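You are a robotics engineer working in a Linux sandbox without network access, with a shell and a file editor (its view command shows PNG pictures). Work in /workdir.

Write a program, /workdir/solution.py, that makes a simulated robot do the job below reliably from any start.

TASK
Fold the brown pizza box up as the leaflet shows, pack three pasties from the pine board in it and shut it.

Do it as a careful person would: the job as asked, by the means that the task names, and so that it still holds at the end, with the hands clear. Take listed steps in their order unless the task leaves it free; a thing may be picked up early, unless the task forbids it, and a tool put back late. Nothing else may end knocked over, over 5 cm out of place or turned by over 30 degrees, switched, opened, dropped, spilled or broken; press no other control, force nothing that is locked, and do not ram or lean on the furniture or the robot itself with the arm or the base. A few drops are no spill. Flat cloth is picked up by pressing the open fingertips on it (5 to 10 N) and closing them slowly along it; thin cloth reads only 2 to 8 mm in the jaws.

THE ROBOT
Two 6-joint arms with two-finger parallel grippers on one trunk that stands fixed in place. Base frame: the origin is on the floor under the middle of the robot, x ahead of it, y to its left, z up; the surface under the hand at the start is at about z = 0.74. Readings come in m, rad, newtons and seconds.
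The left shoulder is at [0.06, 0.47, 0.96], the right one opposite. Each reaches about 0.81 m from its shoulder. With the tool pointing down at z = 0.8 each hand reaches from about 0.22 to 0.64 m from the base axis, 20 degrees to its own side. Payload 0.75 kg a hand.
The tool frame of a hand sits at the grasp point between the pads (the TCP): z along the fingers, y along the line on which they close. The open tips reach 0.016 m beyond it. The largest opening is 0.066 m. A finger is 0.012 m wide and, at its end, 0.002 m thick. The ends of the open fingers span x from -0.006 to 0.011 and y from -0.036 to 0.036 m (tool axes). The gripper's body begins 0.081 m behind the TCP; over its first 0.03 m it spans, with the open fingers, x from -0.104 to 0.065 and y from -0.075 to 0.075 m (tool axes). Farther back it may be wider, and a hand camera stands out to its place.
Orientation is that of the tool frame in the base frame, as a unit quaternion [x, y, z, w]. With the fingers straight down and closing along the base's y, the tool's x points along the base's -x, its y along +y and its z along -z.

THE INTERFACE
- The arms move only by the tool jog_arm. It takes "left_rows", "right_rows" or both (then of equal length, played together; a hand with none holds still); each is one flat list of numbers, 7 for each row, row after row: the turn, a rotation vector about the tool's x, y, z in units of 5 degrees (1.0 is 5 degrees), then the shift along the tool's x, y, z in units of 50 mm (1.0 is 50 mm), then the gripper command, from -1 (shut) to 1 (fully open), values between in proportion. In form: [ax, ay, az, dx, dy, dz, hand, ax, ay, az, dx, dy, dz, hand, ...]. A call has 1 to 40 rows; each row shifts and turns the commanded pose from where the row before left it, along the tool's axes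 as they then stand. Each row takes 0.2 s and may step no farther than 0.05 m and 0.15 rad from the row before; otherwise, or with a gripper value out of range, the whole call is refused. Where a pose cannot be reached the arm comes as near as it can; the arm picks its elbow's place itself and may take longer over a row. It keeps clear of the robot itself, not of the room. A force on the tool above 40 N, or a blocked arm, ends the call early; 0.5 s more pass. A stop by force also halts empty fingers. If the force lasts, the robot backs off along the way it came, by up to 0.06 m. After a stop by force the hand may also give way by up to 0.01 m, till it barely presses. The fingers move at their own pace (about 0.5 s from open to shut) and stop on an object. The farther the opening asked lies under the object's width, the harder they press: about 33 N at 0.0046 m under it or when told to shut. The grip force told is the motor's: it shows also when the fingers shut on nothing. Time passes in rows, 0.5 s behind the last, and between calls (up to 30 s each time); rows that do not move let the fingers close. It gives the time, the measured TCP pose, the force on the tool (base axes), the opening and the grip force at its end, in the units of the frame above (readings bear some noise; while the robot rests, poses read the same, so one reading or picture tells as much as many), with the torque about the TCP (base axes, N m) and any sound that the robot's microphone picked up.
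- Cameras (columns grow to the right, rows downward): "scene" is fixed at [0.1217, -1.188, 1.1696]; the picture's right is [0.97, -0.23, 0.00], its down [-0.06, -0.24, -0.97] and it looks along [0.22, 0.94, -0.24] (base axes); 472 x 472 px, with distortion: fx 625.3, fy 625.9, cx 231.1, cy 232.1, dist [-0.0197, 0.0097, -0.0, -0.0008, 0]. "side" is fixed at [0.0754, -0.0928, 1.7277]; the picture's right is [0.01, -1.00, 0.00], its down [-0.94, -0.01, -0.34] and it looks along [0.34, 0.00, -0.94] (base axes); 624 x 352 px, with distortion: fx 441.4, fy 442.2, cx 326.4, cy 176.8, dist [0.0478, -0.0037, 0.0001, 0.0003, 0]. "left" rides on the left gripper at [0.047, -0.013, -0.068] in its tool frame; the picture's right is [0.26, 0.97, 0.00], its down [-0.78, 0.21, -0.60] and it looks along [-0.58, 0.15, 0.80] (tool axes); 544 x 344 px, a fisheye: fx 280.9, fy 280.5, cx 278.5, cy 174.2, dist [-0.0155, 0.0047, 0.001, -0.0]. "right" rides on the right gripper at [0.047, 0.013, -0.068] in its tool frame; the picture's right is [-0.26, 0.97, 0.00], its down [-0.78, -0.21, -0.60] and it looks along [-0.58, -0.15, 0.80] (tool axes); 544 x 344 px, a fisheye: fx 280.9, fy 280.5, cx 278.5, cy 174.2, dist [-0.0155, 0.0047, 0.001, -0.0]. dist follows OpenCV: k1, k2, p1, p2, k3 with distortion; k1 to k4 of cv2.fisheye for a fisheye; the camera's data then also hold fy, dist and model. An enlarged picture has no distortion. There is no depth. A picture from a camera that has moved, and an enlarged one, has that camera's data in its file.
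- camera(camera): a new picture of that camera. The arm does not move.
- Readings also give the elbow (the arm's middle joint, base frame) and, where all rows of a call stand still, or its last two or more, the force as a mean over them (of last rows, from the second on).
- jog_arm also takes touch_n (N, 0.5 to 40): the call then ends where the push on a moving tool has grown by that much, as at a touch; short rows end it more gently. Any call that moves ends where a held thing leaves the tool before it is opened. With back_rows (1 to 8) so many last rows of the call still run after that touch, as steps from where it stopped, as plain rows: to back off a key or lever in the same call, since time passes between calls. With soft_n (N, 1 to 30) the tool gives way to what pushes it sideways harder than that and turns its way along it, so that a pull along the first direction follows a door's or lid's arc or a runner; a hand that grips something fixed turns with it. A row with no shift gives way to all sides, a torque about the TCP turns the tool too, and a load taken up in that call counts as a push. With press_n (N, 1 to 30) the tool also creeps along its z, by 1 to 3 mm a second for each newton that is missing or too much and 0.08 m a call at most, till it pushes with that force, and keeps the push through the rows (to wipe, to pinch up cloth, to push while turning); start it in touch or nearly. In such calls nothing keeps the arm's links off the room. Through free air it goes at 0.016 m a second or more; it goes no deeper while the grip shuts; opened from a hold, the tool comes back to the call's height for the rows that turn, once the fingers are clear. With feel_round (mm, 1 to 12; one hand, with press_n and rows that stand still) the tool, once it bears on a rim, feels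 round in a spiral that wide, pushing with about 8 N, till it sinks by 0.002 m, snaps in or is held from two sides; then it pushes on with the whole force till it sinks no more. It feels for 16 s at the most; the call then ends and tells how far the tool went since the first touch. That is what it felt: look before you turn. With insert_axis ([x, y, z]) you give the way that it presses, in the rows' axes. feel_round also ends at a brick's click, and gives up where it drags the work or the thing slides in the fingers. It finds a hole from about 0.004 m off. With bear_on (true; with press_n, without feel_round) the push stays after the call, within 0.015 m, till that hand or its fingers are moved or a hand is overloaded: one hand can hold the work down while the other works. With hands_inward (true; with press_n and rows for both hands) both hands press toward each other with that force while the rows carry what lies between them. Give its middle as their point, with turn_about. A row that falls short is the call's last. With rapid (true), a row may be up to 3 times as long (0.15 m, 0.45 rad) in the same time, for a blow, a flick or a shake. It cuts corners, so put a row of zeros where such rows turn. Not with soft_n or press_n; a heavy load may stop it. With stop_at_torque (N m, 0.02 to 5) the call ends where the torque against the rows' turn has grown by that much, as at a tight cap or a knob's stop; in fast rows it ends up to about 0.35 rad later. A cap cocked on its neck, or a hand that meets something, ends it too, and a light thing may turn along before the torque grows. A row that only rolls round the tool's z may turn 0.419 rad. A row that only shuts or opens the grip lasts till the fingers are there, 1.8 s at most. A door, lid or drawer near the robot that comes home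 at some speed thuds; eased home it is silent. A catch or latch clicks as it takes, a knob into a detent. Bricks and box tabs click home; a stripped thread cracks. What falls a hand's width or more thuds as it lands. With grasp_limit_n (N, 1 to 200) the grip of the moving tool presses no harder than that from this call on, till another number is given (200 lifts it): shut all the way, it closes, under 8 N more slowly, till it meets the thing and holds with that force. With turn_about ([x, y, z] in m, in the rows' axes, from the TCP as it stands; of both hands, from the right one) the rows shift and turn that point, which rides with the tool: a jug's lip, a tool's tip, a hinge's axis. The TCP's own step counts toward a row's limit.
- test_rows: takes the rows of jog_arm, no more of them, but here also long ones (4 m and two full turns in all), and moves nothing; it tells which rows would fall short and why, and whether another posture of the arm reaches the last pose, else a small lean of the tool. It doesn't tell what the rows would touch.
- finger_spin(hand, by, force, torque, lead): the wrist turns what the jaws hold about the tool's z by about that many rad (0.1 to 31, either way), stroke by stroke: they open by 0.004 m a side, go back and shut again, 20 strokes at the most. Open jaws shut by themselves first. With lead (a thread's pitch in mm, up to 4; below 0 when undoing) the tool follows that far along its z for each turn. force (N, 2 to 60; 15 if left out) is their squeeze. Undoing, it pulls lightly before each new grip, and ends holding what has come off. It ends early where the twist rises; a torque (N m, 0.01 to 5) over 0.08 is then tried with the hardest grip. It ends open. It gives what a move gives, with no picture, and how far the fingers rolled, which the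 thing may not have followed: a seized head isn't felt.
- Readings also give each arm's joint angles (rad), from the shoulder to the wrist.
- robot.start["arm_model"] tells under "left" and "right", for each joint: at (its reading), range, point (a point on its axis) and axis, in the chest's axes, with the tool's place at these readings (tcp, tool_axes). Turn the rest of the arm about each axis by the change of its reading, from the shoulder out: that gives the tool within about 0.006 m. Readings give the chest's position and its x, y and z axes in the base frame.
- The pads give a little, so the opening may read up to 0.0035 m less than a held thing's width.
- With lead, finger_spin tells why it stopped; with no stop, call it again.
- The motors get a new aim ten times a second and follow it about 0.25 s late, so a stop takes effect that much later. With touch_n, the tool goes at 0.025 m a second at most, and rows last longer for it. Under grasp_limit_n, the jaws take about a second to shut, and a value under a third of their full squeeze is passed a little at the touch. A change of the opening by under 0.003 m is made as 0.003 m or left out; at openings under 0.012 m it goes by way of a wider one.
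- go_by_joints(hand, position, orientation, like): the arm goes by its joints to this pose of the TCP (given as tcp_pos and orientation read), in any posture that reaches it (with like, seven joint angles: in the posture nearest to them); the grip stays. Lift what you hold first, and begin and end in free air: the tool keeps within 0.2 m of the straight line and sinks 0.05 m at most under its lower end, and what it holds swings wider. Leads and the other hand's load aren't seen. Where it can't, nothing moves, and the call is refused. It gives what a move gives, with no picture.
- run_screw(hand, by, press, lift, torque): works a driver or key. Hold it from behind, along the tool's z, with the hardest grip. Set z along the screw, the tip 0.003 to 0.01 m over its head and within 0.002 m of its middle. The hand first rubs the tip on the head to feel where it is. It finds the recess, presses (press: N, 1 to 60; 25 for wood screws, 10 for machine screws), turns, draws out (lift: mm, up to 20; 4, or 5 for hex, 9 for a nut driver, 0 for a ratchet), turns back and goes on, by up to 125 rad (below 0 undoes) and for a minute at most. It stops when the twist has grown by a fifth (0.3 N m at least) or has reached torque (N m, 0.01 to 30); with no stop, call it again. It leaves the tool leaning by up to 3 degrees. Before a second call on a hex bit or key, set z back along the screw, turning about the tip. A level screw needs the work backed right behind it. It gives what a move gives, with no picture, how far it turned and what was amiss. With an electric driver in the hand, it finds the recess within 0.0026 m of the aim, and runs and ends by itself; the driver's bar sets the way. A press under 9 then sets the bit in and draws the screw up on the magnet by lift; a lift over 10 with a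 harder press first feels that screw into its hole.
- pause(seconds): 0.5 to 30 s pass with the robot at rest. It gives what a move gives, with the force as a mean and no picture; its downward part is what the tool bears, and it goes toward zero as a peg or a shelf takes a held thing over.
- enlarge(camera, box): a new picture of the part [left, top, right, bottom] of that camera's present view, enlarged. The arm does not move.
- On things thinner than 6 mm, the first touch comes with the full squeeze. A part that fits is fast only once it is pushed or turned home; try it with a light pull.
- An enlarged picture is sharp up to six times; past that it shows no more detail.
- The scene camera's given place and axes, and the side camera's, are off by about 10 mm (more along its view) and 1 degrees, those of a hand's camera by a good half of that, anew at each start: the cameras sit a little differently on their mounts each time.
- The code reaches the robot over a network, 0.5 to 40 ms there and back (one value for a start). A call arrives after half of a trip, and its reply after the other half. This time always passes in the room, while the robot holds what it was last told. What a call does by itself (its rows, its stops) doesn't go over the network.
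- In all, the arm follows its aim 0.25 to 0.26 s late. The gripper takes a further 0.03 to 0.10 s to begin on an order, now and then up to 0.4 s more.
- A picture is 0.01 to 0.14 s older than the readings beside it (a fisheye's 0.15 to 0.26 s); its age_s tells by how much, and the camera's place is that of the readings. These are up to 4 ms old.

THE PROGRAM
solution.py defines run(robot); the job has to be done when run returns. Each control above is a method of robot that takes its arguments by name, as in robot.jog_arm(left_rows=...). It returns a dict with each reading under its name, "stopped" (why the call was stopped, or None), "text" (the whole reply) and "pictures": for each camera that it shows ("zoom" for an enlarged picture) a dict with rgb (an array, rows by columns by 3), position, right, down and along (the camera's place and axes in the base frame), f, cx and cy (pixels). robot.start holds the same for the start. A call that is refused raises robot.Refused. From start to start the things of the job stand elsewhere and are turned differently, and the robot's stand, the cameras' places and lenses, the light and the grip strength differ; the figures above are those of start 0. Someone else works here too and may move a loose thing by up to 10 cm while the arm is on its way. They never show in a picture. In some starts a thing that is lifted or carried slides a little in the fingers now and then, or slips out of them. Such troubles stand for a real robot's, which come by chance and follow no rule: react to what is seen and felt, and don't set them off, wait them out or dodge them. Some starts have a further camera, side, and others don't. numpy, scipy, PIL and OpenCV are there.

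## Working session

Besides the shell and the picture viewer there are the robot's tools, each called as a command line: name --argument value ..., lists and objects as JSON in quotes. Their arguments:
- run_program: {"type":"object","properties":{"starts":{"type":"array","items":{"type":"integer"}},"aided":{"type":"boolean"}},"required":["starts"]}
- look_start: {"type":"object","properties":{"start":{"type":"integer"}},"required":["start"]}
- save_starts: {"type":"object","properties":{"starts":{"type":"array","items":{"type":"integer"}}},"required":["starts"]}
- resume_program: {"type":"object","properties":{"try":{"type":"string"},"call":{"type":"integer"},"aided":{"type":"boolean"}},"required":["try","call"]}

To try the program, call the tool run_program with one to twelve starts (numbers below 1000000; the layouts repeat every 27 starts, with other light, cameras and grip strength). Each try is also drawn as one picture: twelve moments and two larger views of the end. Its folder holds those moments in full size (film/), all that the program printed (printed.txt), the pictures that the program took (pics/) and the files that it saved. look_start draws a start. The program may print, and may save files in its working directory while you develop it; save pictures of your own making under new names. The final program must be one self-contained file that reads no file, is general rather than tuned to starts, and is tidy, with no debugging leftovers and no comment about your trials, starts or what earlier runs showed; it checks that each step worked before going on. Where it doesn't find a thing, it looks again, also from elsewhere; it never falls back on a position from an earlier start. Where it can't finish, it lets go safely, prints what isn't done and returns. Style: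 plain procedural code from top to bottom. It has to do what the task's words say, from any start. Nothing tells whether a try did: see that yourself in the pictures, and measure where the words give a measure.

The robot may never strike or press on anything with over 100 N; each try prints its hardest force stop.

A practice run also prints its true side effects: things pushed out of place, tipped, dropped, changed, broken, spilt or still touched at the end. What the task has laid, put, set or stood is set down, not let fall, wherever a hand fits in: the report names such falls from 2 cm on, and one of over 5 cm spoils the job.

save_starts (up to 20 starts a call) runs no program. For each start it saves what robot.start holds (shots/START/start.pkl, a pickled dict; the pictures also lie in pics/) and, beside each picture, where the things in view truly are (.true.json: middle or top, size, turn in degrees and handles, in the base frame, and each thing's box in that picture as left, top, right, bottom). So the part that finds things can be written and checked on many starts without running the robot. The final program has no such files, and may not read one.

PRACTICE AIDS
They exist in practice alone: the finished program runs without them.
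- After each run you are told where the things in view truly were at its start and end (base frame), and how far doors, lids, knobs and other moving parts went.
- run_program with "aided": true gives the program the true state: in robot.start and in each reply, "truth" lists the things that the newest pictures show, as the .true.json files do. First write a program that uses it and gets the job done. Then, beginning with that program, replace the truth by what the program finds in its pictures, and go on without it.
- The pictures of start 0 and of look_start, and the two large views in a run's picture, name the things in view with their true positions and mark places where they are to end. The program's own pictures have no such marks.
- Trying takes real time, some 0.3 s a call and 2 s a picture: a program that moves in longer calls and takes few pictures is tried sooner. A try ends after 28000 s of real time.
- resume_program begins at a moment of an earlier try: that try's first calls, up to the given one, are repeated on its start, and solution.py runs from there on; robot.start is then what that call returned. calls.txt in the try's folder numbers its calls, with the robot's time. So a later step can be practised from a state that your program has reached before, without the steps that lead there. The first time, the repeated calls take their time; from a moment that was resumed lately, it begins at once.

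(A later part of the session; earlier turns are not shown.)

run_program --starts '[406,408,410,412,414,416,418,420,422,424,426,428]'

```text
start 406: the program ran to its end; ended at 733 s after 401 calls; force stops 0; side effects: none; picture: runs/091_start406/film.png
truly, at the start (base frame, m): brown pizza box middle [0.329, -0.002, 0.741], turned -23.0 degrees; pasty middle [0.537, -0.321, 0.764], turned -74.0 degrees; brown pizza box inside top [0.33, -0.001, 0.743], turned -23.0 degrees; pasty middle [0.381, -0.356, 0.764], turned -71.0 degrees; pasty middle [0.459, -0.338, 0.764], turned -82.0 degrees; brown pizza box front wall middle [0.281, -0.113, 0.741], turned to -0.0 degrees (shut 90.0, open 0.0); brown pizza box wall top middle [0.27, -0.138, 0.741], turned to -0.0 degrees (shut 90.0, open 0.0); brown pizza box left side middle [0.223, 0.044, 0.741], turned to 0.0 degrees (shut 90.0, open 0.0); brown pizza box left front ear middle [0.175, -0.069, 0.741], turned to -0.0 degrees (shut 90.0, open 0.0); brown pizza box inner wall middle [0.26, -0.163, 0.741], turned to 0.0 degrees (shut 90.0, open 0.0); brown pizza box right side middle [0.435, -0.048, 0.741], turned to 0.0 degrees (shut 90.0, open 0.0); brown pizza box right front ear middle [0.387, -0.16, 0.741], turned to -0.0 degrees (shut 90.0, open 0.0); brown pizza box back wall middle [0.377, 0.109, 0.741], turned to -0.0 degrees (shut 90.0, open 0.0); brown pizza box left back ear middle [0.271, 0.154, 0.741], turned to 0.0 degrees (shut 90.0, open 0.0); brown pizza box right back ear middle [0.483, 0.062, 0.741], turned to 0.0 degrees (shut 90.0, open 0.0); pine board middle [0.459, -0.338, 0.746], turned -77.0 degrees
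truly, at the end (base frame, m): brown pizza box middle [0.378, -0.051, 0.741], turned -1.0 degrees; pasty middle [0.377, 0.007, 0.755], turned 178.0 degrees; brown pizza box inside top [0.378, -0.05, 0.743], turned -1.0 degrees; pasty middle [0.343, -0.076, 0.755], turned -92.0 degrees; pasty middle [0.407, -0.076, 0.755], turned -91.0 degrees; brown pizza box wall top middle [0.376, -0.145, 0.79], turned to 89.1 degrees (shut 90.0, open 0.0); brown pizza box lid flap middle [0.376, -0.136, 0.771], turned to 87.2 degrees (shut 90.0, open 0.0); brown pizza box front wall middle [0.376, -0.148, 0.766], turned to 89.4 degrees (shut 90.0, open 0.0); brown pizza box inner wall middle [0.376, -0.141, 0.766], turned to 90.0 degrees (shut 90.0, open 0.0); brown pizza box left front ear middle [0.313, -0.143, 0.766], turned to 89.6 degrees (shut 90.0, open 0.0); brown pizza box right front ear middle [0.439, -0.146, 0.766], turned to 89.6 degrees (shut 90.0, open 0.0); brown pizza box lid middle [0.378, -0.044, 0.79], turned to 92.3 degrees (shut 90.0, open 0.0); brown pizza box left lid wing middle [0.293, -0.046, 0.771], turned to 97.3 degrees (shut 90.0, open 0.0); brown pizza box left side middle [0.286, -0.05, 0.766], turned to 89.2 degrees (shut 90.0, open 0.0); brown pizza box right lid wing middle [0.462, -0.049, 0.771], turned to 97.0 degrees (shut 90.0, open 0.0); brown pizza box right side middle [0.47, -0.053, 0.766], turned to 89.2 degrees (shut 90.0, open 0.0)
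truly, parts that move: brown pizza box front wall turns from 90 (shut) to 0 (open) degrees: -0 at the start, -0 to 90.5 on the way, 89.4 at the end; brown pizza box wall top turns from 90 (shut) to 0 (open) degrees: -0 at the start, -0 to 96.6 on the way, 89.1 at the end; brown pizza box left side turns from 90 (shut) to 0 (open) degrees: 0 at the start, 0 to 143.4 on the way, 89.2 at the end; brown pizza box left front ear turns from 90 (shut) to 0 (open) degrees: -0 at the start, -20.1 to 154.1 on the way, 89.6 at the end; brown pizza box inner wall turns from 90 (shut) to 0 (open) degrees: 0 at the start, 0 to 112.2 on the way, 90 at the end; brown pizza box right side turns from 90 (shut) to 0 (open) degrees: 0 at the start, 0 to 141.1 on the way, 89.2 at the end; brown pizza box right front ear turns from 90 (shut) to 0 (open) degrees: -0 at the start, -13.7 to 156.7 on the way, 89.6 at the end; brown pizza box back wall turns from 90 (shut) to 0 (open) degrees: -0 at the start, -0.1 to 90.5 on the way, 87.4 at the end
The box is folded, packed and shut.

start 408: the program ran to its end; ended at 702 s after 380 calls; force stops 0; side effects: none; picture: runs/091_start408/film.png
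truly, at the start (base frame, m): brown pizza box middle [0.464, -0.033, 0.741], turned -12.0 degrees; pasty middle [0.442, -0.323, 0.764], turned -92.0 degrees; brown pizza box inside top [0.465, -0.031, 0.743], turned -12.0 degrees; pasty middle [0.362, -0.326, 0.764], turned -81.0 degrees; pasty middle [0.522, -0.319, 0.764], turned -84.0 degrees; brown pizza box left side middle [0.351, -0.008, 0.741], turned to 0.0 degrees (shut 90.0, open 0.0); brown pizza box left front ear middle [0.325, -0.127, 0.741], turned to -0.0 degrees (shut 90.0, open 0.0); brown pizza box left back ear middle [0.377, 0.11, 0.741], turned to 0.0 degrees (shut 90.0, open 0.0); pine board middle [0.442, -0.323, 0.746], turned -87.0 degrees; brown pizza box front wall middle [0.438, -0.151, 0.741], turned to -0.0 degrees (shut 90.0, open 0.0); brown pizza box back wall middle [0.49, 0.085, 0.741], turned to -0.0 degrees (shut 90.0, open 0.0); brown pizza box wall top middle [0.432, -0.177, 0.741], turned to -0.0 degrees (shut 90.0, open 0.0); brown pizza box inner wall middle [0.427, -0.204, 0.741], turned to 0.0 degrees (shut 90.0, open 0.0); brown pizza box left lid wing middle [0.412, 0.224, 0.741], turned to 0.0 degrees (shut 90.0, open 0.0); brown pizza box right side middle [0.577, -0.057, 0.741], turned to 0.0 degrees (shut 90.0, open 0.0); brown pizza box lid middle [0.515, 0.198, 0.741], turned to 0.0 degrees (shut 90.0, open 0.0)
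truly, at the end (base frame, m): brown pizza box middle [0.375, -0.051, 0.741], turned 0.0 degrees; pasty middle [0.375, 0.003, 0.755], turned 180.0 degrees; brown pizza box inside top [0.375, -0.049, 0.743], turned 0.0 degrees; pasty middle [0.339, -0.078, 0.755], turned -90.0 degrees; pasty middle [0.406, -0.076, 0.755], turned -89.0 degrees; brown pizza box wall top middle [0.375, -0.144, 0.79], turned to 88.6 degrees (shut 90.0, open 0.0); brown pizza box lid flap middle [0.375, -0.136, 0.77], turned to 87.1 degrees (shut 90.0, open 0.0); brown pizza box front wall middle [0.375, -0.148, 0.766], turned to 89.4 degrees (shut 90.0, open 0.0); brown pizza box inner wall middle [0.375, -0.14, 0.766], turned to 90.6 degrees (shut 90.0, open 0.0); brown pizza box left front ear middle [0.313, -0.145, 0.766], turned to 89.6 degrees (shut 90.0, open 0.0); brown pizza box right front ear middle [0.438, -0.144, 0.766], turned to 89.6 degrees (shut 90.0, open 0.0); brown pizza box lid middle [0.375, -0.044, 0.79], turned to 92.5 degrees (shut 90.0, open 0.0); brown pizza box left lid wing middle [0.29, -0.047, 0.771], turned to 97.2 degrees (shut 90.0, open 0.0); brown pizza box left side middle [0.283, -0.051, 0.766], turned to 89.2 degrees (shut 90.0, open 0.0); brown pizza box right lid wing middle [0.459, -0.046, 0.771], turned to 97.3 degrees (shut 90.0, open 0.0); brown pizza box right side middle [0.466, -0.05, 0.766], turned to 89.2 degrees (shut 90.0, open 0.0)
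truly, parts that move: brown pizza box left side turns from 90 (shut) to 0 (open) degrees: 0 at the start, 0 to 145.2 on the way, 89.2 at the end; brown pizza box left front ear turns from 90 (shut) to 0 (open) degrees: -0 at the start, -24.9 to 155.8 on the way, 89.6 at the end; brown pizza box left back ear turns from 90 (shut) to 0 (open) degrees: 0 at the start, -25.2 to 166.9 on the way, 89.4 at the end; brown pizza box front wall turns from 90 (shut) to 0 (open) degrees: -0 at the start, -0 to 90.5 on the way, 89.4 at the end; brown pizza box back wall turns from 90 (shut) to 0 (open) degrees: -0 at the start, -0.2 to 90.5 on the way, 87.4 at the end; brown pizza box wall top turns from 90 (shut) to 0 (open) degrees: -0 at the start, -0 to 96.9 on the way, 88.6 at the end; brown pizza box inner wall turns from 90 (shut) to 0 (open) degrees: 0 at the start, 0 to 113 on the way, 90.6 at the end; brown pizza box left lid wing turns from 90 (shut) to 0 (open) degrees: 0 at the start, 0 to 172 on the way, 97.2 at the end
The box is folded, packed and shut.

start 410: the program ran to its end; ended at 765 s after 423 calls; force stops 0; side effects: none; picture: runs/091_start410/film.png
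truly, at the start (base frame, m): brown pizza box middle [0.423, 0.028, 0.741], turned 24.0 degrees; pasty middle [0.372, -0.309, 0.764], turned -108.0 degrees; brown pizza box inside top [0.422, 0.03, 0.743], turned 24.0 degrees; pasty middle [0.445, -0.341, 0.764], turned -119.0 degrees; pasty middle [0.519, -0.373, 0.764], turned -111.0 degrees; brown pizza box left side middle [0.317, -0.018, 0.741], turned to 0.0 degrees (shut 90.0, open 0.0); brown pizza box left back ear middle [0.269, 0.092, 0.741], turned to 0.0 degrees (shut 90.0, open 0.0); brown pizza box back wall middle [0.374, 0.139, 0.741], turned to -0.0 degrees (shut 90.0, open 0.0); brown pizza box left front ear middle [0.366, -0.13, 0.741], turned to -0.0 degrees (shut 90.0, open 0.0); brown pizza box front wall middle [0.471, -0.082, 0.741], turned to -0.0 degrees (shut 90.0, open 0.0); brown pizza box right side middle [0.529, 0.075, 0.741], turned to 0.0 degrees (shut 90.0, open 0.0); brown pizza box wall top middle [0.482, -0.107, 0.741], turned to -0.0 degrees (shut 90.0, open 0.0); brown pizza box right back ear middle [0.48, 0.185, 0.741], turned to 0.0 degrees (shut 90.0, open 0.0); brown pizza box left lid wing middle [0.23, 0.206, 0.741], turned to 0.0 degrees (shut 90.0, open 0.0); brown pizza box lid middle [0.328, 0.245, 0.741], turned to 0.0 degrees (shut 90.0, open 0.0); brown pizza box inner wall middle [0.493, -0.132, 0.741], turned to 0.0 degrees (shut 90.0, open 0.0)
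truly, at the end (base frame, m): brown pizza box middle [0.378, -0.056, 0.741], turned -1.0 degrees; pasty middle [0.381, 0.001, 0.755], turned 180.0 degrees; brown pizza box inside top [0.378, -0.054, 0.743], turned -1.0 degrees; pasty middle [0.346, -0.079, 0.755], turned -90.0 degrees; pasty middle [0.411, -0.08, 0.755], turned -90.0 degrees; brown pizza box wall top middle [0.377, -0.149, 0.79], turned to 89.0 degrees (shut 90.0, open 0.0); brown pizza box lid flap middle [0.377, -0.141, 0.769], turned to 86.7 degrees (shut 90.0, open 0.0); brown pizza box front wall middle [0.377, -0.152, 0.766], turned to 89.4 degrees (shut 90.0, open 0.0); brown pizza box inner wall middle [0.377, -0.145, 0.766], turned to 90.2 degrees (shut 90.0, open 0.0); brown pizza box left front ear middle [0.315, -0.148, 0.766], turned to 89.6 degrees (shut 90.0, open 0.0); brown pizza box right front ear middle [0.44, -0.15, 0.766], turned to 89.6 degrees (shut 90.0, open 0.0); brown pizza box lid middle [0.378, -0.048, 0.789], turned to 93.0 degrees (shut 90.0, open 0.0); brown pizza box left lid wing middle [0.294, -0.051, 0.77], turned to 97.1 degrees (shut 90.0, open 0.0); brown pizza box left side middle [0.286, -0.055, 0.766], turned to 89.3 degrees (shut 90.0, open 0.0); brown pizza box right lid wing middle [0.463, -0.052, 0.77], turned to 96.3 degrees (shut 90.0, open 0.0); brown pizza box right side middle [0.47, -0.056, 0.766], turned to 89.3 degrees (shut 90.0, open 0.0)
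truly, parts that move: brown pizza box left side turns from 90 (shut) to 0 (open) degrees: 0 at the start, 0 to 146.7 on the way, 89.3 at the end; brown pizza box left back ear turns from 90 (shut) to 0 (open) degrees: 0 at the start, -27.9 to 169.3 on the way, 89.4 at the end; brown pizza box back wall turns from 90 (shut) to 0 (open) degrees: -0 at the start, -0.5 to 90.5 on the way, 87.4 at the end; brown pizza box left front ear turns from 90 (shut) to 0 (open) degrees: -0 at the start, -27.9 to 153 on the way, 89.6 at the end; brown pizza box front wall turns from 90 (shut) to 0 (open) degrees: -0 at the start, -0 to 90.5 on the way, 89.4 at the end; brown pizza box right side turns from 90 (shut) to 0 (open) degrees: 0 at the start, 0 to 141.8 on the way, 89.3 at the end; brown pizza box wall top turns from 90 (shut) to 0 (open) degrees: -0 at the start, -0 to 97.6 on the way, 89 at the end; brown pizza box right back ear turns from 90 (shut) to 0 (open) degrees: 0 at the start, -15.5 to 166.2 on the way, 89.4 at the end
carry_pasty: stopped in row 5 (right hand): the held thing left the tool; the commanded pose is now the measured one
The box is folded, packed and shut.

start 412: the program ran to its end; ended at 708 s after 387 calls; force stops 0; side effects: none; picture: runs/091_start412/film.png
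truly, at the start (base frame, m): brown pizza box middle [0.361, 0.013, 0.741], turned -22.0 degrees; pasty middle [0.44, -0.384, 0.764], turned -108.0 degrees; brown pizza box inside top [0.362, 0.015, 0.743], turned -22.0 degrees; pasty middle [0.365, -0.354, 0.764], turned -116.0 degrees; pasty middle [0.291, -0.325, 0.764], turned -105.0 degrees; pine board middle [0.365, -0.354, 0.746], turned -111.0 degrees; brown pizza box left side middle [0.254, 0.056, 0.741], turned to 0.0 degrees (shut 90.0, open 0.0); brown pizza box right front ear middle [0.423, -0.143, 0.741], turned to -0.0 degrees (shut 90.0, open 0.0); brown pizza box inner wall middle [0.297, -0.149, 0.741], turned to 0.0 degrees (shut 90.0, open 0.0); brown pizza box left front ear middle [0.209, -0.058, 0.741], turned to -0.0 degrees (shut 90.0, open 0.0); brown pizza box front wall middle [0.317, -0.099, 0.741], turned to -0.0 degrees (shut 90.0, open 0.0); brown pizza box wall top middle [0.307, -0.124, 0.741], turned to -0.0 degrees (shut 90.0, open 0.0); brown pizza box left back ear middle [0.298, 0.168, 0.741], turned to 0.0 degrees (shut 90.0, open 0.0); brown pizza box back wall middle [0.406, 0.126, 0.741], turned to -0.0 degrees (shut 90.0, open 0.0); brown pizza box right side middle [0.469, -0.029, 0.741], turned to 0.0 degrees (shut 90.0, open 0.0); brown pizza box right back ear middle [0.513, 0.083, 0.741], turned to 0.0 degrees (shut 90.0, open 0.0)
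truly, at the end (base frame, m): brown pizza box middle [0.379, -0.055, 0.741], turned 0.0 degrees; pasty middle [0.378, 0.002, 0.755], turned 179.0 degrees; brown pizza box inside top [0.379, -0.053, 0.743], turned 0.0 degrees; pasty middle [0.346, -0.082, 0.755], turned -91.0 degrees; pasty middle [0.411, -0.079, 0.755], turned -90.0 degrees; brown pizza box wall top middle [0.379, -0.148, 0.79], turned to 89.9 degrees (shut 90.0, open 0.0); brown pizza box lid flap middle [0.379, -0.14, 0.769], turned to 86.7 degrees (shut 90.0, open 0.0); brown pizza box front wall middle [0.379, -0.152, 0.766], turned to 89.4 degrees (shut 90.0, open 0.0); brown pizza box inner wall middle [0.379, -0.144, 0.766], turned to 89.3 degrees (shut 90.0, open 0.0); brown pizza box left front ear middle [0.316, -0.148, 0.766], turned to 89.6 degrees (shut 90.0, open 0.0); brown pizza box right front ear middle [0.441, -0.149, 0.766], turned to 89.6 degrees (shut 90.0, open 0.0); brown pizza box lid middle [0.379, -0.048, 0.789], turned to 92.9 degrees (shut 90.0, open 0.0); brown pizza box left lid wing middle [0.295, -0.05, 0.77], turned to 97.0 degrees (shut 90.0, open 0.0); brown pizza box left side middle [0.287, -0.054, 0.766], turned to 89.3 degrees (shut 90.0, open 0.0); brown pizza box right lid wing middle [0.464, -0.051, 0.77], turned to 97.3 degrees (shut 90.0, open 0.0); brown pizza box right side middle [0.471, -0.055, 0.766], turned to 89.3 degrees (shut 90.0, open 0.0)
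truly, parts that move: brown pizza box left side turns from 90 (shut) to 0 (open) degrees: 0 at the start, 0 to 145.5 on the way, 89.3 at the end; brown pizza box right front ear turns from 90 (shut) to 0 (open) degrees: -0 at the start, -13.8 to 162 on the way, 89.6 at the end; brown pizza box inner wall turns from 90 (shut) to 0 (open) degrees: 0 at the start, 0 to 113.8 on the way, 89.3 at the end; brown pizza box left front ear turns from 90 (shut) to 0 (open) degrees: -0 at the start, -25.8 to 152.6 on the way, 89.6 at the end; brown pizza box front wall turns from 90 (shut) to 0 (open) degrees: -0 at the start, -0 to 90.5 on the way, 89.4 at the end; brown pizza box wall top turns from 90 (shut) to 0 (open) degrees: -0 at the start, -0 to 97.4 on the way, 89.9 at the end; brown pizza box left back ear turns from 90 (shut) to 0 (open) degrees: 0 at the start, -25.9 to 169.2 on the way, 89.4 at the end; brown pizza box back wall turns from 90 (shut) to 0 (open) degrees: -0 at the start, -0.6 to 90.5 on the way, 87.4 at the end
The box is folded, packed and shut.

start 414: the program ran to its end; ended at 781 s after 440 calls; force stops 0; side effects: none; picture: runs/091_start414/film.png
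truly, at the start (base frame, m): brown pizza box middle [0.42, -0.002, 0.741], turned -29.0 degrees; pasty middle [0.419, -0.313, 0.764], turned -91.0 degrees; brown pizza box inside top [0.421, 0.0, 0.743], turned -29.0 degrees; pasty middle [0.499, -0.307, 0.764], turned -83.0 degrees; pasty middle [0.339, -0.319, 0.764], turned -80.0 degrees; brown pizza box left side middle [0.319, 0.054, 0.741], turned to 0.0 degrees (shut 90.0, open 0.0); pine board middle [0.419, -0.313, 0.746], turned -86.0 degrees; brown pizza box left front ear middle [0.259, -0.053, 0.741], turned to -0.0 degrees (shut 90.0, open 0.0); brown pizza box front wall middle [0.361, -0.107, 0.741], turned to -0.0 degrees (shut 90.0, open 0.0); brown pizza box wall top middle [0.348, -0.131, 0.741], turned to -0.0 degrees (shut 90.0, open 0.0); brown pizza box left back ear middle [0.378, 0.159, 0.741], turned to 0.0 degrees (shut 90.0, open 0.0); brown pizza box back wall middle [0.479, 0.104, 0.741], turned to -0.0 degrees (shut 90.0, open 0.0); brown pizza box inner wall middle [0.335, -0.155, 0.741], turned to 0.0 degrees (shut 90.0, open 0.0); brown pizza box right side middle [0.521, -0.058, 0.741], turned to 0.0 degrees (shut 90.0, open 0.0); brown pizza box right front ear middle [0.461, -0.165, 0.741], turned to -0.0 degrees (shut 90.0, open 0.0); brown pizza box right back ear middle [0.579, 0.047, 0.741], turned to 0.0 degrees (shut 90.0, open 0.0)
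truly, at the end (base frame, m): brown pizza box middle [0.383, -0.051, 0.741], turned -1.0 degrees; pasty middle [0.389, 0.003, 0.755], turned 178.0 degrees; brown pizza box inside top [0.383, -0.049, 0.743], turned -1.0 degrees; pasty middle [0.347, -0.078, 0.755], turned -92.0 degrees; pasty middle [0.414, -0.079, 0.755], turned -91.0 degrees; brown pizza box wall top middle [0.382, -0.144, 0.79], turned to 90.1 degrees (shut 90.0, open 0.0); brown pizza box lid flap middle [0.382, -0.136, 0.771], turned to 87.2 degrees (shut 90.0, open 0.0); brown pizza box front wall middle [0.382, -0.147, 0.766], turned to 89.4 degrees (shut 90.0, open 0.0); brown pizza box inner wall middle [0.382, -0.14, 0.766], turned to 89.0 degrees (shut 90.0, open 0.0); brown pizza box left front ear middle [0.32, -0.143, 0.766], turned to 89.6 degrees (shut 90.0, open 0.0); brown pizza box right front ear middle [0.445, -0.145, 0.766], turned to 89.6 degrees (shut 90.0, open 0.0); brown pizza box lid middle [0.383, -0.043, 0.79], turned to 92.3 degrees (shut 90.0, open 0.0); brown pizza box left lid wing middle [0.299, -0.046, 0.771], turned to 96.9 degrees (shut 90.0, open 0.0); brown pizza box left side middle [0.291, -0.05, 0.766], turned to 89.3 degrees (shut 90.0, open 0.0); pine board middle [0.419, -0.313, 0.746], turned -86.0 degrees; brown pizza box right lid wing middle [0.468, -0.048, 0.771], turned to 96.9 degrees (shut 90.0, open 0.0)
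truly, parts that move: brown pizza box left side turns from 90 (shut) to 0 (open) degrees: 0 at the start, 0 to 144.8 on the way, 89.3 at the end; brown pizza box left front ear turns from 90 (shut) to 0 (open) degrees: -0 at the start, -23.7 to 156.1 on the way, 89.6 at the end; brown pizza box front wall turns from 90 (shut) to 0 (open) degrees: -0 at the start, -0 to 90.5 on the way, 89.4 at the end; brown pizza box wall top turns from 90 (shut) to 0 (open) degrees: -0 at the start, -0 to 97.6 on the way, 90.1 at the end; brown pizza box left back ear turns from 90 (shut) to 0 (open) degrees: 0 at the start, -24 to 167.9 on the way, 89.4 at the end; brown pizza box back wall turns from 90 (shut) to 0 (open) degrees: -0 at the start, -0.5 to 90.5 on the way, 87.4 at the end; brown pizza box inner wall turns from 90 (shut) to 0 (open) degrees: 0 at the start, 0 to 113.9 on the way, 89 at the end; brown pizza box right side turns from 90 (shut) to 0 (open) degrees: 0 at the start, 0 to 139 on the way, 89.2 at the end
carry_pasty: stopped in row 16 (right hand): the held thing left the tool; the commanded pose is now the measured one
The box is folded, packed and shut.

start 416: the program ran to its end; ended at 804 s after 460 calls; force stops 0; side effects: none; picture: runs/091_start416/film.png
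truly, at the start (base frame, m): brown pizza box middle [0.412, -0.026, 0.741], turned 37.0 degrees; pasty middle [0.296, -0.314, 0.764], turned -89.0 degrees; brown pizza box inside top [0.411, -0.025, 0.743], turned 37.0 degrees; pasty middle [0.376, -0.321, 0.764], turned -100.0 degrees; pasty middle [0.456, -0.328, 0.764], turned -92.0 degrees; brown pizza box left back ear middle [0.247, 0.0, 0.741], turned to 0.0 degrees (shut 90.0, open 0.0); brown pizza box left side middle [0.32, -0.096, 0.741], turned to 0.0 degrees (shut 90.0, open 0.0); brown pizza box back wall middle [0.339, 0.07, 0.741], turned to -0.0 degrees (shut 90.0, open 0.0); pine board middle [0.376, -0.321, 0.746], turned -95.0 degrees; brown pizza box left lid wing middle [0.182, 0.1, 0.741], turned to 0.0 degrees (shut 90.0, open 0.0); brown pizza box left front ear middle [0.394, -0.193, 0.741], turned to -0.0 degrees (shut 90.0, open 0.0); brown pizza box lid middle [0.269, 0.162, 0.741], turned to 0.0 degrees (shut 90.0, open 0.0); brown pizza box front wall middle [0.485, -0.122, 0.741], turned to -0.0 degrees (shut 90.0, open 0.0); brown pizza box right back ear middle [0.431, 0.14, 0.741], turned to 0.0 degrees (shut 90.0, open 0.0); brown pizza box right side middle [0.504, 0.044, 0.741], turned to 0.0 degrees (shut 90.0, open 0.0); brown pizza box wall top middle [0.502, -0.144, 0.741], turned to -0.0 degrees (shut 90.0, open 0.0)
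truly, at the end (base frame, m): brown pizza box middle [0.378, -0.054, 0.741], turned 0.0 degrees; pasty middle [0.376, 0.003, 0.755], turned 180.0 degrees; brown pizza box inside top [0.378, -0.052, 0.743], turned 0.0 degrees; pasty middle [0.343, -0.079, 0.755], turned -90.0 degrees; pasty middle [0.409, -0.081, 0.755], turned -90.0 degrees; brown pizza box wall top middle [0.377, -0.148, 0.79], turned to 89.1 degrees (shut 90.0, open 0.0); brown pizza box lid flap middle [0.377, -0.139, 0.771], turned to 87.2 degrees (shut 90.0, open 0.0); brown pizza box front wall middle [0.377, -0.151, 0.766], turned to 89.4 degrees (shut 90.0, open 0.0); brown pizza box inner wall middle [0.377, -0.144, 0.766], turned to 90.0 degrees (shut 90.0, open 0.0); brown pizza box left front ear middle [0.315, -0.147, 0.766], turned to 89.6 degrees (shut 90.0, open 0.0); brown pizza box right front ear middle [0.44, -0.148, 0.766], turned to 89.6 degrees (shut 90.0, open 0.0); brown pizza box lid middle [0.378, -0.047, 0.79], turned to 92.3 degrees (shut 90.0, open 0.0); brown pizza box left lid wing middle [0.293, -0.05, 0.771], turned to 97.1 degrees (shut 90.0, open 0.0); brown pizza box left side middle [0.286, -0.053, 0.766], turned to 89.2 degrees (shut 90.0, open 0.0); pine board middle [0.373, -0.321, 0.746], turned -95.0 degrees; brown pizza box right lid wing middle [0.463, -0.051, 0.771], turned to 97.1 degrees (shut 90.0, open 0.0)
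truly, parts that move: brown pizza box left back ear turns from 90 (shut) to 0 (open) degrees: 0 at the start, -26.4 to 168.6 on the way, 89.4 at the end; brown pizza box left side turns from 90 (shut) to 0 (open) degrees: 0 at the start, 0 to 145.6 on the way, 89.2 at the end; brown pizza box back wall turns from 90 (shut) to 0 (open) degrees: -0 at the start, -0.4 to 90.5 on the way, 87.4 at the end; brown pizza box left lid wing turns from 90 (shut) to 0 (open) degrees: 0 at the start, -0.3 to 172 on the way, 97.1 at the end; brown pizza box left front ear turns from 90 (shut) to 0 (open) degrees: -0 at the start, -26.2 to 156.4 on the way, 89.6 at the end; brown pizza box lid turns from 90 (shut) to 0 (open) degrees: 0 at the start, -1.9 to 92.3 on the way, 92.3 at the end; brown pizza box front wall turns from 90 (shut) to 0 (open) degrees: -0 at the start, -0 to 90.5 on the way, 89.4 at the end; brown pizza box right back ear turns from 90 (shut) to 0 (open) degrees: 0 at the start, -10.3 to 168 on the way, 89.4 at the end
carry_pasty: stopped in row 5 (right hand): the held thing left the tool; the commanded pose is now the measured one
carry_pasty: stopped in row 5 (right hand): the held thing left the tool; the commanded pose is now the measured one
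The box is folded, packed and shut.

start 418: the program ran to its end; ended at 558 s after 280 calls; force stops 0; side effects: none; picture: runs/091_start418/film.png
truly, at the start (base frame, m): brown pizza box middle [0.432, 0.007, 0.741], turned 26.0 degrees; pasty middle [0.331, -0.316, 0.764], turned -90.0 degrees; brown pizza box inside top [0.431, 0.008, 0.743], turned 26.0 degrees; pasty middle [0.411, -0.309, 0.764], turned -82.0 degrees; pasty middle [0.251, -0.323, 0.764], turned -79.0 degrees; brown pizza box left side middle [0.328, -0.044, 0.741], turned to 0.0 degrees (shut 90.0, open 0.0); brown pizza box left back ear middle [0.276, 0.064, 0.741], turned to 0.0 degrees (shut 90.0, open 0.0); brown pizza box back wall middle [0.379, 0.115, 0.741], turned to -0.0 degrees (shut 90.0, open 0.0); brown pizza box left front ear middle [0.382, -0.154, 0.741], turned to -0.0 degrees (shut 90.0, open 0.0); brown pizza box left lid wing middle [0.232, 0.176, 0.741], turned to 0.0 degrees (shut 90.0, open 0.0); brown pizza box front wall middle [0.485, -0.102, 0.741], turned to -0.0 degrees (shut 90.0, open 0.0); brown pizza box wall top middle [0.497, -0.127, 0.741], turned to -0.0 degrees (shut 90.0, open 0.0); brown pizza box lid middle [0.329, 0.219, 0.741], turned to 0.0 degrees (shut 90.0, open 0.0); pine board middle [0.331, -0.316, 0.746], turned -85.0 degrees; brown pizza box inner wall middle [0.509, -0.151, 0.741], turned to 0.0 degrees (shut 90.0, open 0.0); brown pizza box right side middle [0.536, 0.057, 0.741], turned to 0.0 degrees (shut 90.0, open 0.0)
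truly, at the end (base frame, m): brown pizza box middle [0.411, 0.022, 0.741], turned 1.0 degrees; pasty middle [0.331, -0.316, 0.764], turned -90.0 degrees; brown pizza box inside top [0.411, 0.024, 0.743], turned 1.0 degrees; pasty middle [0.411, -0.309, 0.764], turned -82.0 degrees; pasty middle [0.251, -0.323, 0.764], turned -79.0 degrees; brown pizza box inner wall middle [0.413, -0.082, 0.795], turned to 72.3 degrees (shut 90.0, open 0.0); brown pizza box wall top middle [0.413, -0.104, 0.783], turned to 34.4 degrees (shut 90.0, open 0.0); brown pizza box left front ear middle [0.349, -0.074, 0.767], turned to 85.3 degrees (shut 90.0, open 0.0); brown pizza box front wall middle [0.413, -0.089, 0.761], turned to 51.9 degrees (shut 90.0, open 0.0); brown pizza box left back ear middle [0.344, 0.114, 0.767], turned to 90.4 degrees (shut 90.0, open 0.0); brown pizza box back wall middle [0.409, 0.143, 0.742], turned to 0.1 degrees (shut 90.0, open 0.0); brown pizza box right back ear middle [0.477, 0.118, 0.768], turned to 87.0 degrees (shut 90.0, open 0.0); brown pizza box lid middle [0.407, 0.259, 0.742], turned to -0.1 degrees (shut 90.0, open 0.0); brown pizza box right front ear middle [0.478, -0.074, 0.769], turned to 82.0 degrees (shut 90.0, open 0.0); brown pizza box left lid wing middle [0.301, 0.26, 0.742], turned to 0.4 degrees (shut 90.0, open 0.0); brown pizza box right lid wing middle [0.512, 0.264, 0.742], turned to 0.4 degrees (shut 90.0, open 0.0)
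truly, parts that move: brown pizza box left side turns from 90 (shut) to 0 (open) degrees: 0 at the start, 0 to 147.2 on the way, 87.4 at the end; brown pizza box left back ear turns from 90 (shut) to 0 (open) degrees: 0 at the start, -29.9 to 169.7 on the way, 90.4 at the end; brown pizza box back wall turns from 90 (shut) to 0 (open) degrees: -0 at the start, -0.2 to 2.7 on the way, 0.1 at the end; brown pizza box left front ear turns from 90 (shut) to 0 (open) degrees: -0 at the start, -27.9 to 159.2 on the way, 85.3 at the end; brown pizza box left lid wing turns from 90 (shut) to 0 (open) degrees: 0 at the start, 0 to 0.6 on the way, 0.4 at the end; brown pizza box front wall turns from 90 (shut) to 0 (open) degrees: -0 at the start, -0 to 90.6 on the way, 51.9 at the end; brown pizza box wall top turns from 90 (shut) to 0 (open) degrees: -0 at the start, -0 to 62.5 on the way, 34.4 at the end; brown pizza box lid turns from 90 (shut) to 0 (open) degrees: 0 at the start, -0.4 to 0.1 on the way, -0.1 at the end
Stopped, because the front wall does not lock. Not done: fold and lock the front wall; raise the back wall and the lid; fold the wings and the flap; pack the pasties; shut the box

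start 420: the program ran to its end; ended at 723 s after 393 calls; force stops 0; side effects: none; picture: runs/091_start420/film.png
truly, at the start (base frame, m): brown pizza box middle [0.402, -0.012, 0.741], turned 30.0 degrees; pasty middle [0.457, -0.312, 0.764], turned -74.0 degrees; brown pizza box inside top [0.401, -0.01, 0.743], turned 30.0 degrees; pasty middle [0.301, -0.349, 0.764], turned -71.0 degrees; pasty middle [0.379, -0.331, 0.764], turned -82.0 degrees; brown pizza box left side middle [0.302, -0.069, 0.741], turned to 0.0 degrees (shut 90.0, open 0.0); brown pizza box left back ear middle [0.242, 0.035, 0.741], turned to 0.0 degrees (shut 90.0, open 0.0); brown pizza box back wall middle [0.342, 0.093, 0.741], turned to -0.0 degrees (shut 90.0, open 0.0); brown pizza box left front ear middle [0.363, -0.176, 0.741], turned to -0.0 degrees (shut 90.0, open 0.0); brown pizza box left lid wing middle [0.191, 0.143, 0.741], turned to 0.0 degrees (shut 90.0, open 0.0); brown pizza box front wall middle [0.462, -0.117, 0.741], turned to -0.0 degrees (shut 90.0, open 0.0); brown pizza box lid middle [0.285, 0.193, 0.741], turned to 0.0 degrees (shut 90.0, open 0.0); brown pizza box wall top middle [0.476, -0.141, 0.741], turned to -0.0 degrees (shut 90.0, open 0.0); brown pizza box right side middle [0.502, 0.046, 0.741], turned to 0.0 degrees (shut 90.0, open 0.0); brown pizza box right back ear middle [0.442, 0.15, 0.741], turned to 0.0 degrees (shut 90.0, open 0.0); brown pizza box inner wall middle [0.489, -0.164, 0.741], turned to 0.0 degrees (shut 90.0, open 0.0)
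truly, at the end (base frame, m): brown pizza box middle [0.377, -0.05, 0.741], turned 0.0 degrees; pasty middle [0.374, 0.01, 0.755], turned 179.0 degrees; brown pizza box inside top [0.377, -0.048, 0.743], turned 0.0 degrees; pasty middle [0.344, -0.074, 0.755], turned -90.0 degrees; pasty middle [0.41, -0.075, 0.755], turned -89.0 degrees; brown pizza box wall top middle [0.377, -0.143, 0.79], turned to 89.0 degrees (shut 90.0, open 0.0); brown pizza box lid flap middle [0.377, -0.135, 0.769], turned to 87.7 degrees (shut 90.0, open 0.0); brown pizza box front wall middle [0.377, -0.146, 0.766], turned to 89.4 degrees (shut 90.0, open 0.0); brown pizza box inner wall middle [0.377, -0.139, 0.766], turned to 90.2 degrees (shut 90.0, open 0.0); brown pizza box left front ear middle [0.315, -0.143, 0.766], turned to 89.6 degrees (shut 90.0, open 0.0); brown pizza box right front ear middle [0.44, -0.143, 0.766], turned to 89.6 degrees (shut 90.0, open 0.0); brown pizza box lid middle [0.377, -0.043, 0.789], turned to 92.1 degrees (shut 90.0, open 0.0); brown pizza box left lid wing middle [0.293, -0.046, 0.77], turned to 97.6 degrees (shut 90.0, open 0.0); brown pizza box left side middle [0.285, -0.05, 0.766], turned to 89.2 degrees (shut 90.0, open 0.0); brown pizza box right lid wing middle [0.462, -0.046, 0.77], turned to 96.6 degrees (shut 90.0, open 0.0); brown pizza box right side middle [0.469, -0.05, 0.766], turned to 89.2 degrees (shut 90.0, open 0.0)
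truly, parts that move: brown pizza box left side turns from 90 (shut) to 0 (open) degrees: 0 at the start, 0 to 144.4 on the way, 89.2 at the end; brown pizza box left back ear turns from 90 (shut) to 0 (open) degrees: 0 at the start, -23 to 168.3 on the way, 89.8 at the end; brown pizza box back wall turns from 90 (shut) to 0 (open) degrees: -0 at the start, -0.3 to 90.5 on the way, 88.2 at the end; brown pizza box left front ear turns from 90 (shut) to 0 (open) degrees: -0 at the start, -22.9 to 159.6 on the way, 89.6 at the end; brown pizza box left lid wing turns from 90 (shut) to 0 (open) degrees: 0 at the start, 0 to 172 on the way, 97.6 at the end; brown pizza box front wall turns from 90 (shut) to 0 (open) degrees: -0 at the start, -0 to 90.5 on the way, 89.4 at the end; brown pizza box lid turns from 90 (shut) to 0 (open) degrees: 0 at the start, -5.8 to 92.2 on the way, 92.1 at the end; brown pizza box wall top turns from 90 (shut) to 0 (open) degrees: -0 at the start, -0 to 93.9 on the way, 89 at the end
The box is folded, packed and shut.

start 422: the program ran to its end; ended at 718 s after 390 calls; force stops 1, the hardest at 40 N; side effects: none; picture: runs/091_start422/film.png
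truly, at the start (base frame, m): brown pizza box middle [0.398, 0.023, 0.741], turned 18.0 degrees; pasty middle [0.471, -0.305, 0.764], turned -99.0 degrees; brown pizza box inside top [0.397, 0.024, 0.743], turned 18.0 degrees; pasty middle [0.551, -0.311, 0.764], turned -91.0 degrees; pasty middle [0.391, -0.299, 0.764], turned -88.0 degrees; brown pizza box left side middle [0.287, -0.012, 0.741], turned to 0.0 degrees (shut 90.0, open 0.0); brown pizza box front wall middle [0.434, -0.093, 0.741], turned to -0.0 degrees (shut 90.0, open 0.0); brown pizza box left front ear middle [0.325, -0.129, 0.741], turned to -0.0 degrees (shut 90.0, open 0.0); brown pizza box back wall middle [0.361, 0.138, 0.741], turned to -0.0 degrees (shut 90.0, open 0.0); brown pizza box left back ear middle [0.251, 0.102, 0.741], turned to 0.0 degrees (shut 90.0, open 0.0); brown pizza box wall top middle [0.442, -0.119, 0.741], turned to -0.0 degrees (shut 90.0, open 0.0); brown pizza box right side middle [0.508, 0.058, 0.741], turned to 0.0 degrees (shut 90.0, open 0.0); brown pizza box inner wall middle [0.451, -0.144, 0.741], turned to 0.0 degrees (shut 90.0, open 0.0); brown pizza box right front ear middle [0.545, -0.059, 0.741], turned to -0.0 degrees (shut 90.0, open 0.0); brown pizza box right back ear middle [0.471, 0.172, 0.741], turned to 0.0 degrees (shut 90.0, open 0.0); pine board middle [0.471, -0.305, 0.746], turned -94.0 degrees
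truly, at the end (base frame, m): brown pizza box middle [0.373, -0.052, 0.741], turned -1.0 degrees; pasty middle [0.369, 0.003, 0.755], turned 179.0 degrees; brown pizza box inside top [0.373, -0.05, 0.743], turned -1.0 degrees; pasty middle [0.337, -0.079, 0.755], turned -91.0 degrees; pasty middle [0.403, -0.081, 0.755], turned -92.0 degrees; brown pizza box wall top middle [0.372, -0.145, 0.79], turned to 88.9 degrees (shut 90.0, open 0.0); brown pizza box lid flap middle [0.372, -0.137, 0.771], turned to 88.3 degrees (shut 90.0, open 0.0); brown pizza box front wall middle [0.372, -0.148, 0.766], turned to 89.4 degrees (shut 90.0, open 0.0); brown pizza box inner wall middle [0.372, -0.141, 0.766], turned to 90.3 degrees (shut 90.0, open 0.0); brown pizza box left front ear middle [0.31, -0.144, 0.766], turned to 89.6 degrees (shut 90.0, open 0.0); brown pizza box right front ear middle [0.435, -0.146, 0.766], turned to 89.6 degrees (shut 90.0, open 0.0); brown pizza box lid middle [0.373, -0.045, 0.79], turned to 91.5 degrees (shut 90.0, open 0.0); brown pizza box left lid wing middle [0.289, -0.048, 0.771], turned to 97.3 degrees (shut 90.0, open 0.0); brown pizza box left side middle [0.281, -0.051, 0.766], turned to 89.1 degrees (shut 90.0, open 0.0); brown pizza box right lid wing middle [0.458, -0.049, 0.771], turned to 97.2 degrees (shut 90.0, open 0.0); brown pizza box right side middle [0.465, -0.053, 0.766], turned to 89.1 degrees (shut 90.0, open 0.0)
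truly, parts that move: brown pizza box left side turns from 90 (shut) to 0 (open) degrees: 0 at the start, 0 to 144.2 on the way, 89.1 at the end; brown pizza box front wall turns from 90 (shut) to 0 (open) degrees: -0 at the start, -0 to 90.5 on the way, 89.4 at the end; brown pizza box left front ear turns from 90 (shut) to 0 (open) degrees: -0 at the start, -22.4 to 158.2 on the way, 89.6 at the end; brown pizza box back wall turns from 90 (shut) to 0 (open) degrees: -0 at the start, -0.3 to 90.5 on the way, 88.3 at the end; brown pizza box left back ear turns from 90 (shut) to 0 (open) degrees: 0 at the start, -22.4 to 165.8 on the way, 89.4 at the end; brown pizza box wall top turns from 90 (shut) to 0 (open) degrees: -0 at the start, -0 to 97.2 on the way, 88.9 at the end; brown pizza box right side turns from 90 (shut) to 0 (open) degrees: 0 at the start, 0 to 139.9 on the way, 89.1 at the end; brown pizza box inner wall turns from 90 (shut) to 0 (open) degrees: 0 at the start, 0 to 109.5 on the way, 90.3 at the end
stroke: stopped in row 18 (left hand): the force on the tool passed its limit at 40 N (the readings are from after the stop); the commanded pose is now the measured one
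The box is folded, packed and shut.

start 424: the program ran to its end; ended at 711 s after 383 calls; force stops 0; side effects: none; picture: runs/091_start424/film.png
truly, at the start (base frame, m): brown pizza box middle [0.432, 0.007, 0.741], turned -12.0 degrees; pasty middle [0.449, -0.332, 0.764], turned -86.0 degrees; brown pizza box inside top [0.432, 0.009, 0.743], turned -12.0 degrees; pasty middle [0.37, -0.345, 0.764], turned -75.0 degrees; pasty middle [0.528, -0.319, 0.764], turned -78.0 degrees; brown pizza box left side middle [0.319, 0.032, 0.741], turned to 0.0 degrees (shut 90.0, open 0.0); pine board middle [0.449, -0.332, 0.746], turned -81.0 degrees; brown pizza box left back ear middle [0.345, 0.149, 0.741], turned to 0.0 degrees (shut 90.0, open 0.0); brown pizza box back wall middle [0.458, 0.125, 0.741], turned to -0.0 degrees (shut 90.0, open 0.0); brown pizza box left front ear middle [0.293, -0.088, 0.741], turned to -0.0 degrees (shut 90.0, open 0.0); brown pizza box front wall middle [0.407, -0.111, 0.741], turned to -0.0 degrees (shut 90.0, open 0.0); brown pizza box wall top middle [0.401, -0.137, 0.741], turned to -0.0 degrees (shut 90.0, open 0.0); brown pizza box right side middle [0.545, -0.017, 0.741], turned to 0.0 degrees (shut 90.0, open 0.0); brown pizza box inner wall middle [0.395, -0.164, 0.741], turned to 0.0 degrees (shut 90.0, open 0.0); brown pizza box left lid wing middle [0.379, 0.264, 0.741], turned to 0.0 degrees (shut 90.0, open 0.0); brown pizza box right back ear middle [0.57, 0.101, 0.741], turned to 0.0 degrees (shut 90.0, open 0.0)
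truly, at the end (base frame, m): brown pizza box middle [0.372, -0.048, 0.741], turned 0.0 degrees; pasty middle [0.371, 0.01, 0.755], turned 179.0 degrees; brown pizza box inside top [0.372, -0.046, 0.743], turned 0.0 degrees; pasty middle [0.338, -0.072, 0.755], turned -90.0 degrees; pasty middle [0.404, -0.073, 0.755], turned -91.0 degrees; brown pizza box wall top middle [0.371, -0.142, 0.79], turned to 89.4 degrees (shut 90.0, open 0.0); brown pizza box lid flap middle [0.371, -0.133, 0.771], turned to 87.3 degrees (shut 90.0, open 0.0); brown pizza box front wall middle [0.371, -0.145, 0.766], turned to 89.4 degrees (shut 90.0, open 0.0); brown pizza box inner wall middle [0.371, -0.138, 0.766], turned to 89.7 degrees (shut 90.0, open 0.0); brown pizza box left front ear middle [0.308, -0.141, 0.766], turned to 89.6 degrees (shut 90.0, open 0.0); brown pizza box right front ear middle [0.434, -0.142, 0.766], turned to 89.6 degrees (shut 90.0, open 0.0); brown pizza box lid middle [0.372, -0.041, 0.79], turned to 92.3 degrees (shut 90.0, open 0.0); brown pizza box left lid wing middle [0.287, -0.044, 0.771], turned to 97.4 degrees (shut 90.0, open 0.0); brown pizza box left side middle [0.28, -0.048, 0.766], turned to 89.2 degrees (shut 90.0, open 0.0); brown pizza box right lid wing middle [0.456, -0.045, 0.771], turned to 97.1 degrees (shut 90.0, open 0.0); brown pizza box right side middle [0.463, -0.049, 0.766], turned to 89.2 degrees (shut 90.0, open 0.0)
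truly, parts that move: brown pizza box left side turns from 90 (shut) to 0 (open) degrees: 0 at the start, 0 to 147.4 on the way, 89.2 at the end; brown pizza box left back ear turns from 90 (shut) to 0 (open) degrees: 0 at the start, -30.6 to 168.7 on the way, 89.4 at the end; brown pizza box back wall turns from 90 (shut) to 0 (open) degrees: -0 at the start, -0.2 to 90.5 on the way, 87.4 at the end; brown pizza box left front ear turns from 90 (shut) to 0 (open) degrees: -0 at the start, -30.5 to 151.3 on the way, 89.6 at the end; brown pizza box front wall turns from 90 (shut) to 0 (open) degrees: -0 at the start, -0 to 90.5 on the way, 89.4 at the end; brown pizza box wall top turns from 90 (shut) to 0 (open) degrees: -0 at the start, -0 to 97.4 on the way, 89.4 at the end; brown pizza box right side turns from 90 (shut) to 0 (open) degrees: 0 at the start, 0 to 139.7 on the way, 89.2 at the end; brown pizza box inner wall turns from 90 (shut) to 0 (open) degrees: 0 at the start, 0 to 111.4 on the way, 89.7 at the end
The box is folded, packed and shut.

start 426: the program ran to its end; ended at 704 s after 378 calls; force stops 0; side effects: none; picture: runs/091_start426/film.png
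truly, at the start (base frame, m): brown pizza box middle [0.42, 0.001, 0.741], turned 2.0 degrees; pasty middle [0.396, -0.36, 0.764], turned -114.0 degrees; brown pizza box inside top [0.42, 0.002, 0.743], turned 2.0 degrees; pasty middle [0.321, -0.333, 0.764], turned -103.0 degrees; pasty middle [0.472, -0.386, 0.764], turned -106.0 degrees; brown pizza box left side middle [0.304, -0.003, 0.741], turned to 0.0 degrees (shut 90.0, open 0.0); brown pizza box left front ear middle [0.308, -0.125, 0.741], turned to -0.0 degrees (shut 90.0, open 0.0); brown pizza box left back ear middle [0.301, 0.118, 0.741], turned to 0.0 degrees (shut 90.0, open 0.0); brown pizza box front wall middle [0.423, -0.12, 0.741], turned to -0.0 degrees (shut 90.0, open 0.0); brown pizza box wall top middle [0.424, -0.147, 0.741], turned to -0.0 degrees (shut 90.0, open 0.0); brown pizza box inner wall middle [0.425, -0.174, 0.741], turned to 0.0 degrees (shut 90.0, open 0.0); brown pizza box back wall middle [0.416, 0.121, 0.741], turned to -0.0 degrees (shut 90.0, open 0.0); pine board middle [0.396, -0.36, 0.746], turned -109.0 degrees; brown pizza box right side middle [0.535, 0.004, 0.741], turned to 0.0 degrees (shut 90.0, open 0.0); brown pizza box left lid wing middle [0.307, 0.237, 0.741], turned to 0.0 degrees (shut 90.0, open 0.0); brown pizza box right front ear middle [0.539, -0.118, 0.741], turned to -0.0 degrees (shut 90.0, open 0.0)
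truly, at the end (base frame, m): brown pizza box middle [0.375, -0.056, 0.741], turned 0.0 degrees; pasty middle [0.372, 0.002, 0.755], turned -180.0 degrees; brown pizza box inside top [0.375, -0.054, 0.743], turned 0.0 degrees; pasty middle [0.341, -0.079, 0.755], turned -89.0 degrees; pasty middle [0.408, -0.078, 0.755], turned -89.0 degrees; brown pizza box wall top middle [0.376, -0.149, 0.79], turned to 89.1 degrees (shut 90.0, open 0.0); brown pizza box front wall middle [0.376, -0.153, 0.766], turned to 89.4 degrees (shut 90.0, open 0.0); brown pizza box inner wall middle [0.376, -0.145, 0.766], turned to 90.0 degrees (shut 90.0, open 0.0); brown pizza box lid flap middle [0.376, -0.141, 0.764], turned to 85.5 degrees (shut 90.0, open 0.0); brown pizza box left front ear middle [0.313, -0.15, 0.766], turned to 89.6 degrees (shut 90.0, open 0.0); brown pizza box right front ear middle [0.438, -0.149, 0.766], turned to 89.6 degrees (shut 90.0, open 0.0); brown pizza box lid middle [0.375, -0.049, 0.786], turned to 94.3 degrees (shut 90.0, open 0.0); brown pizza box left lid wing middle [0.29, -0.052, 0.768], turned to 97.3 degrees (shut 90.0, open 0.0); brown pizza box left side middle [0.283, -0.056, 0.766], turned to 89.5 degrees (shut 90.0, open 0.0); brown pizza box right lid wing middle [0.459, -0.051, 0.768], turned to 97.2 degrees (shut 90.0, open 0.0); brown pizza box right side middle [0.467, -0.055, 0.766], turned to 89.5 degrees (shut 90.0, open 0.0)
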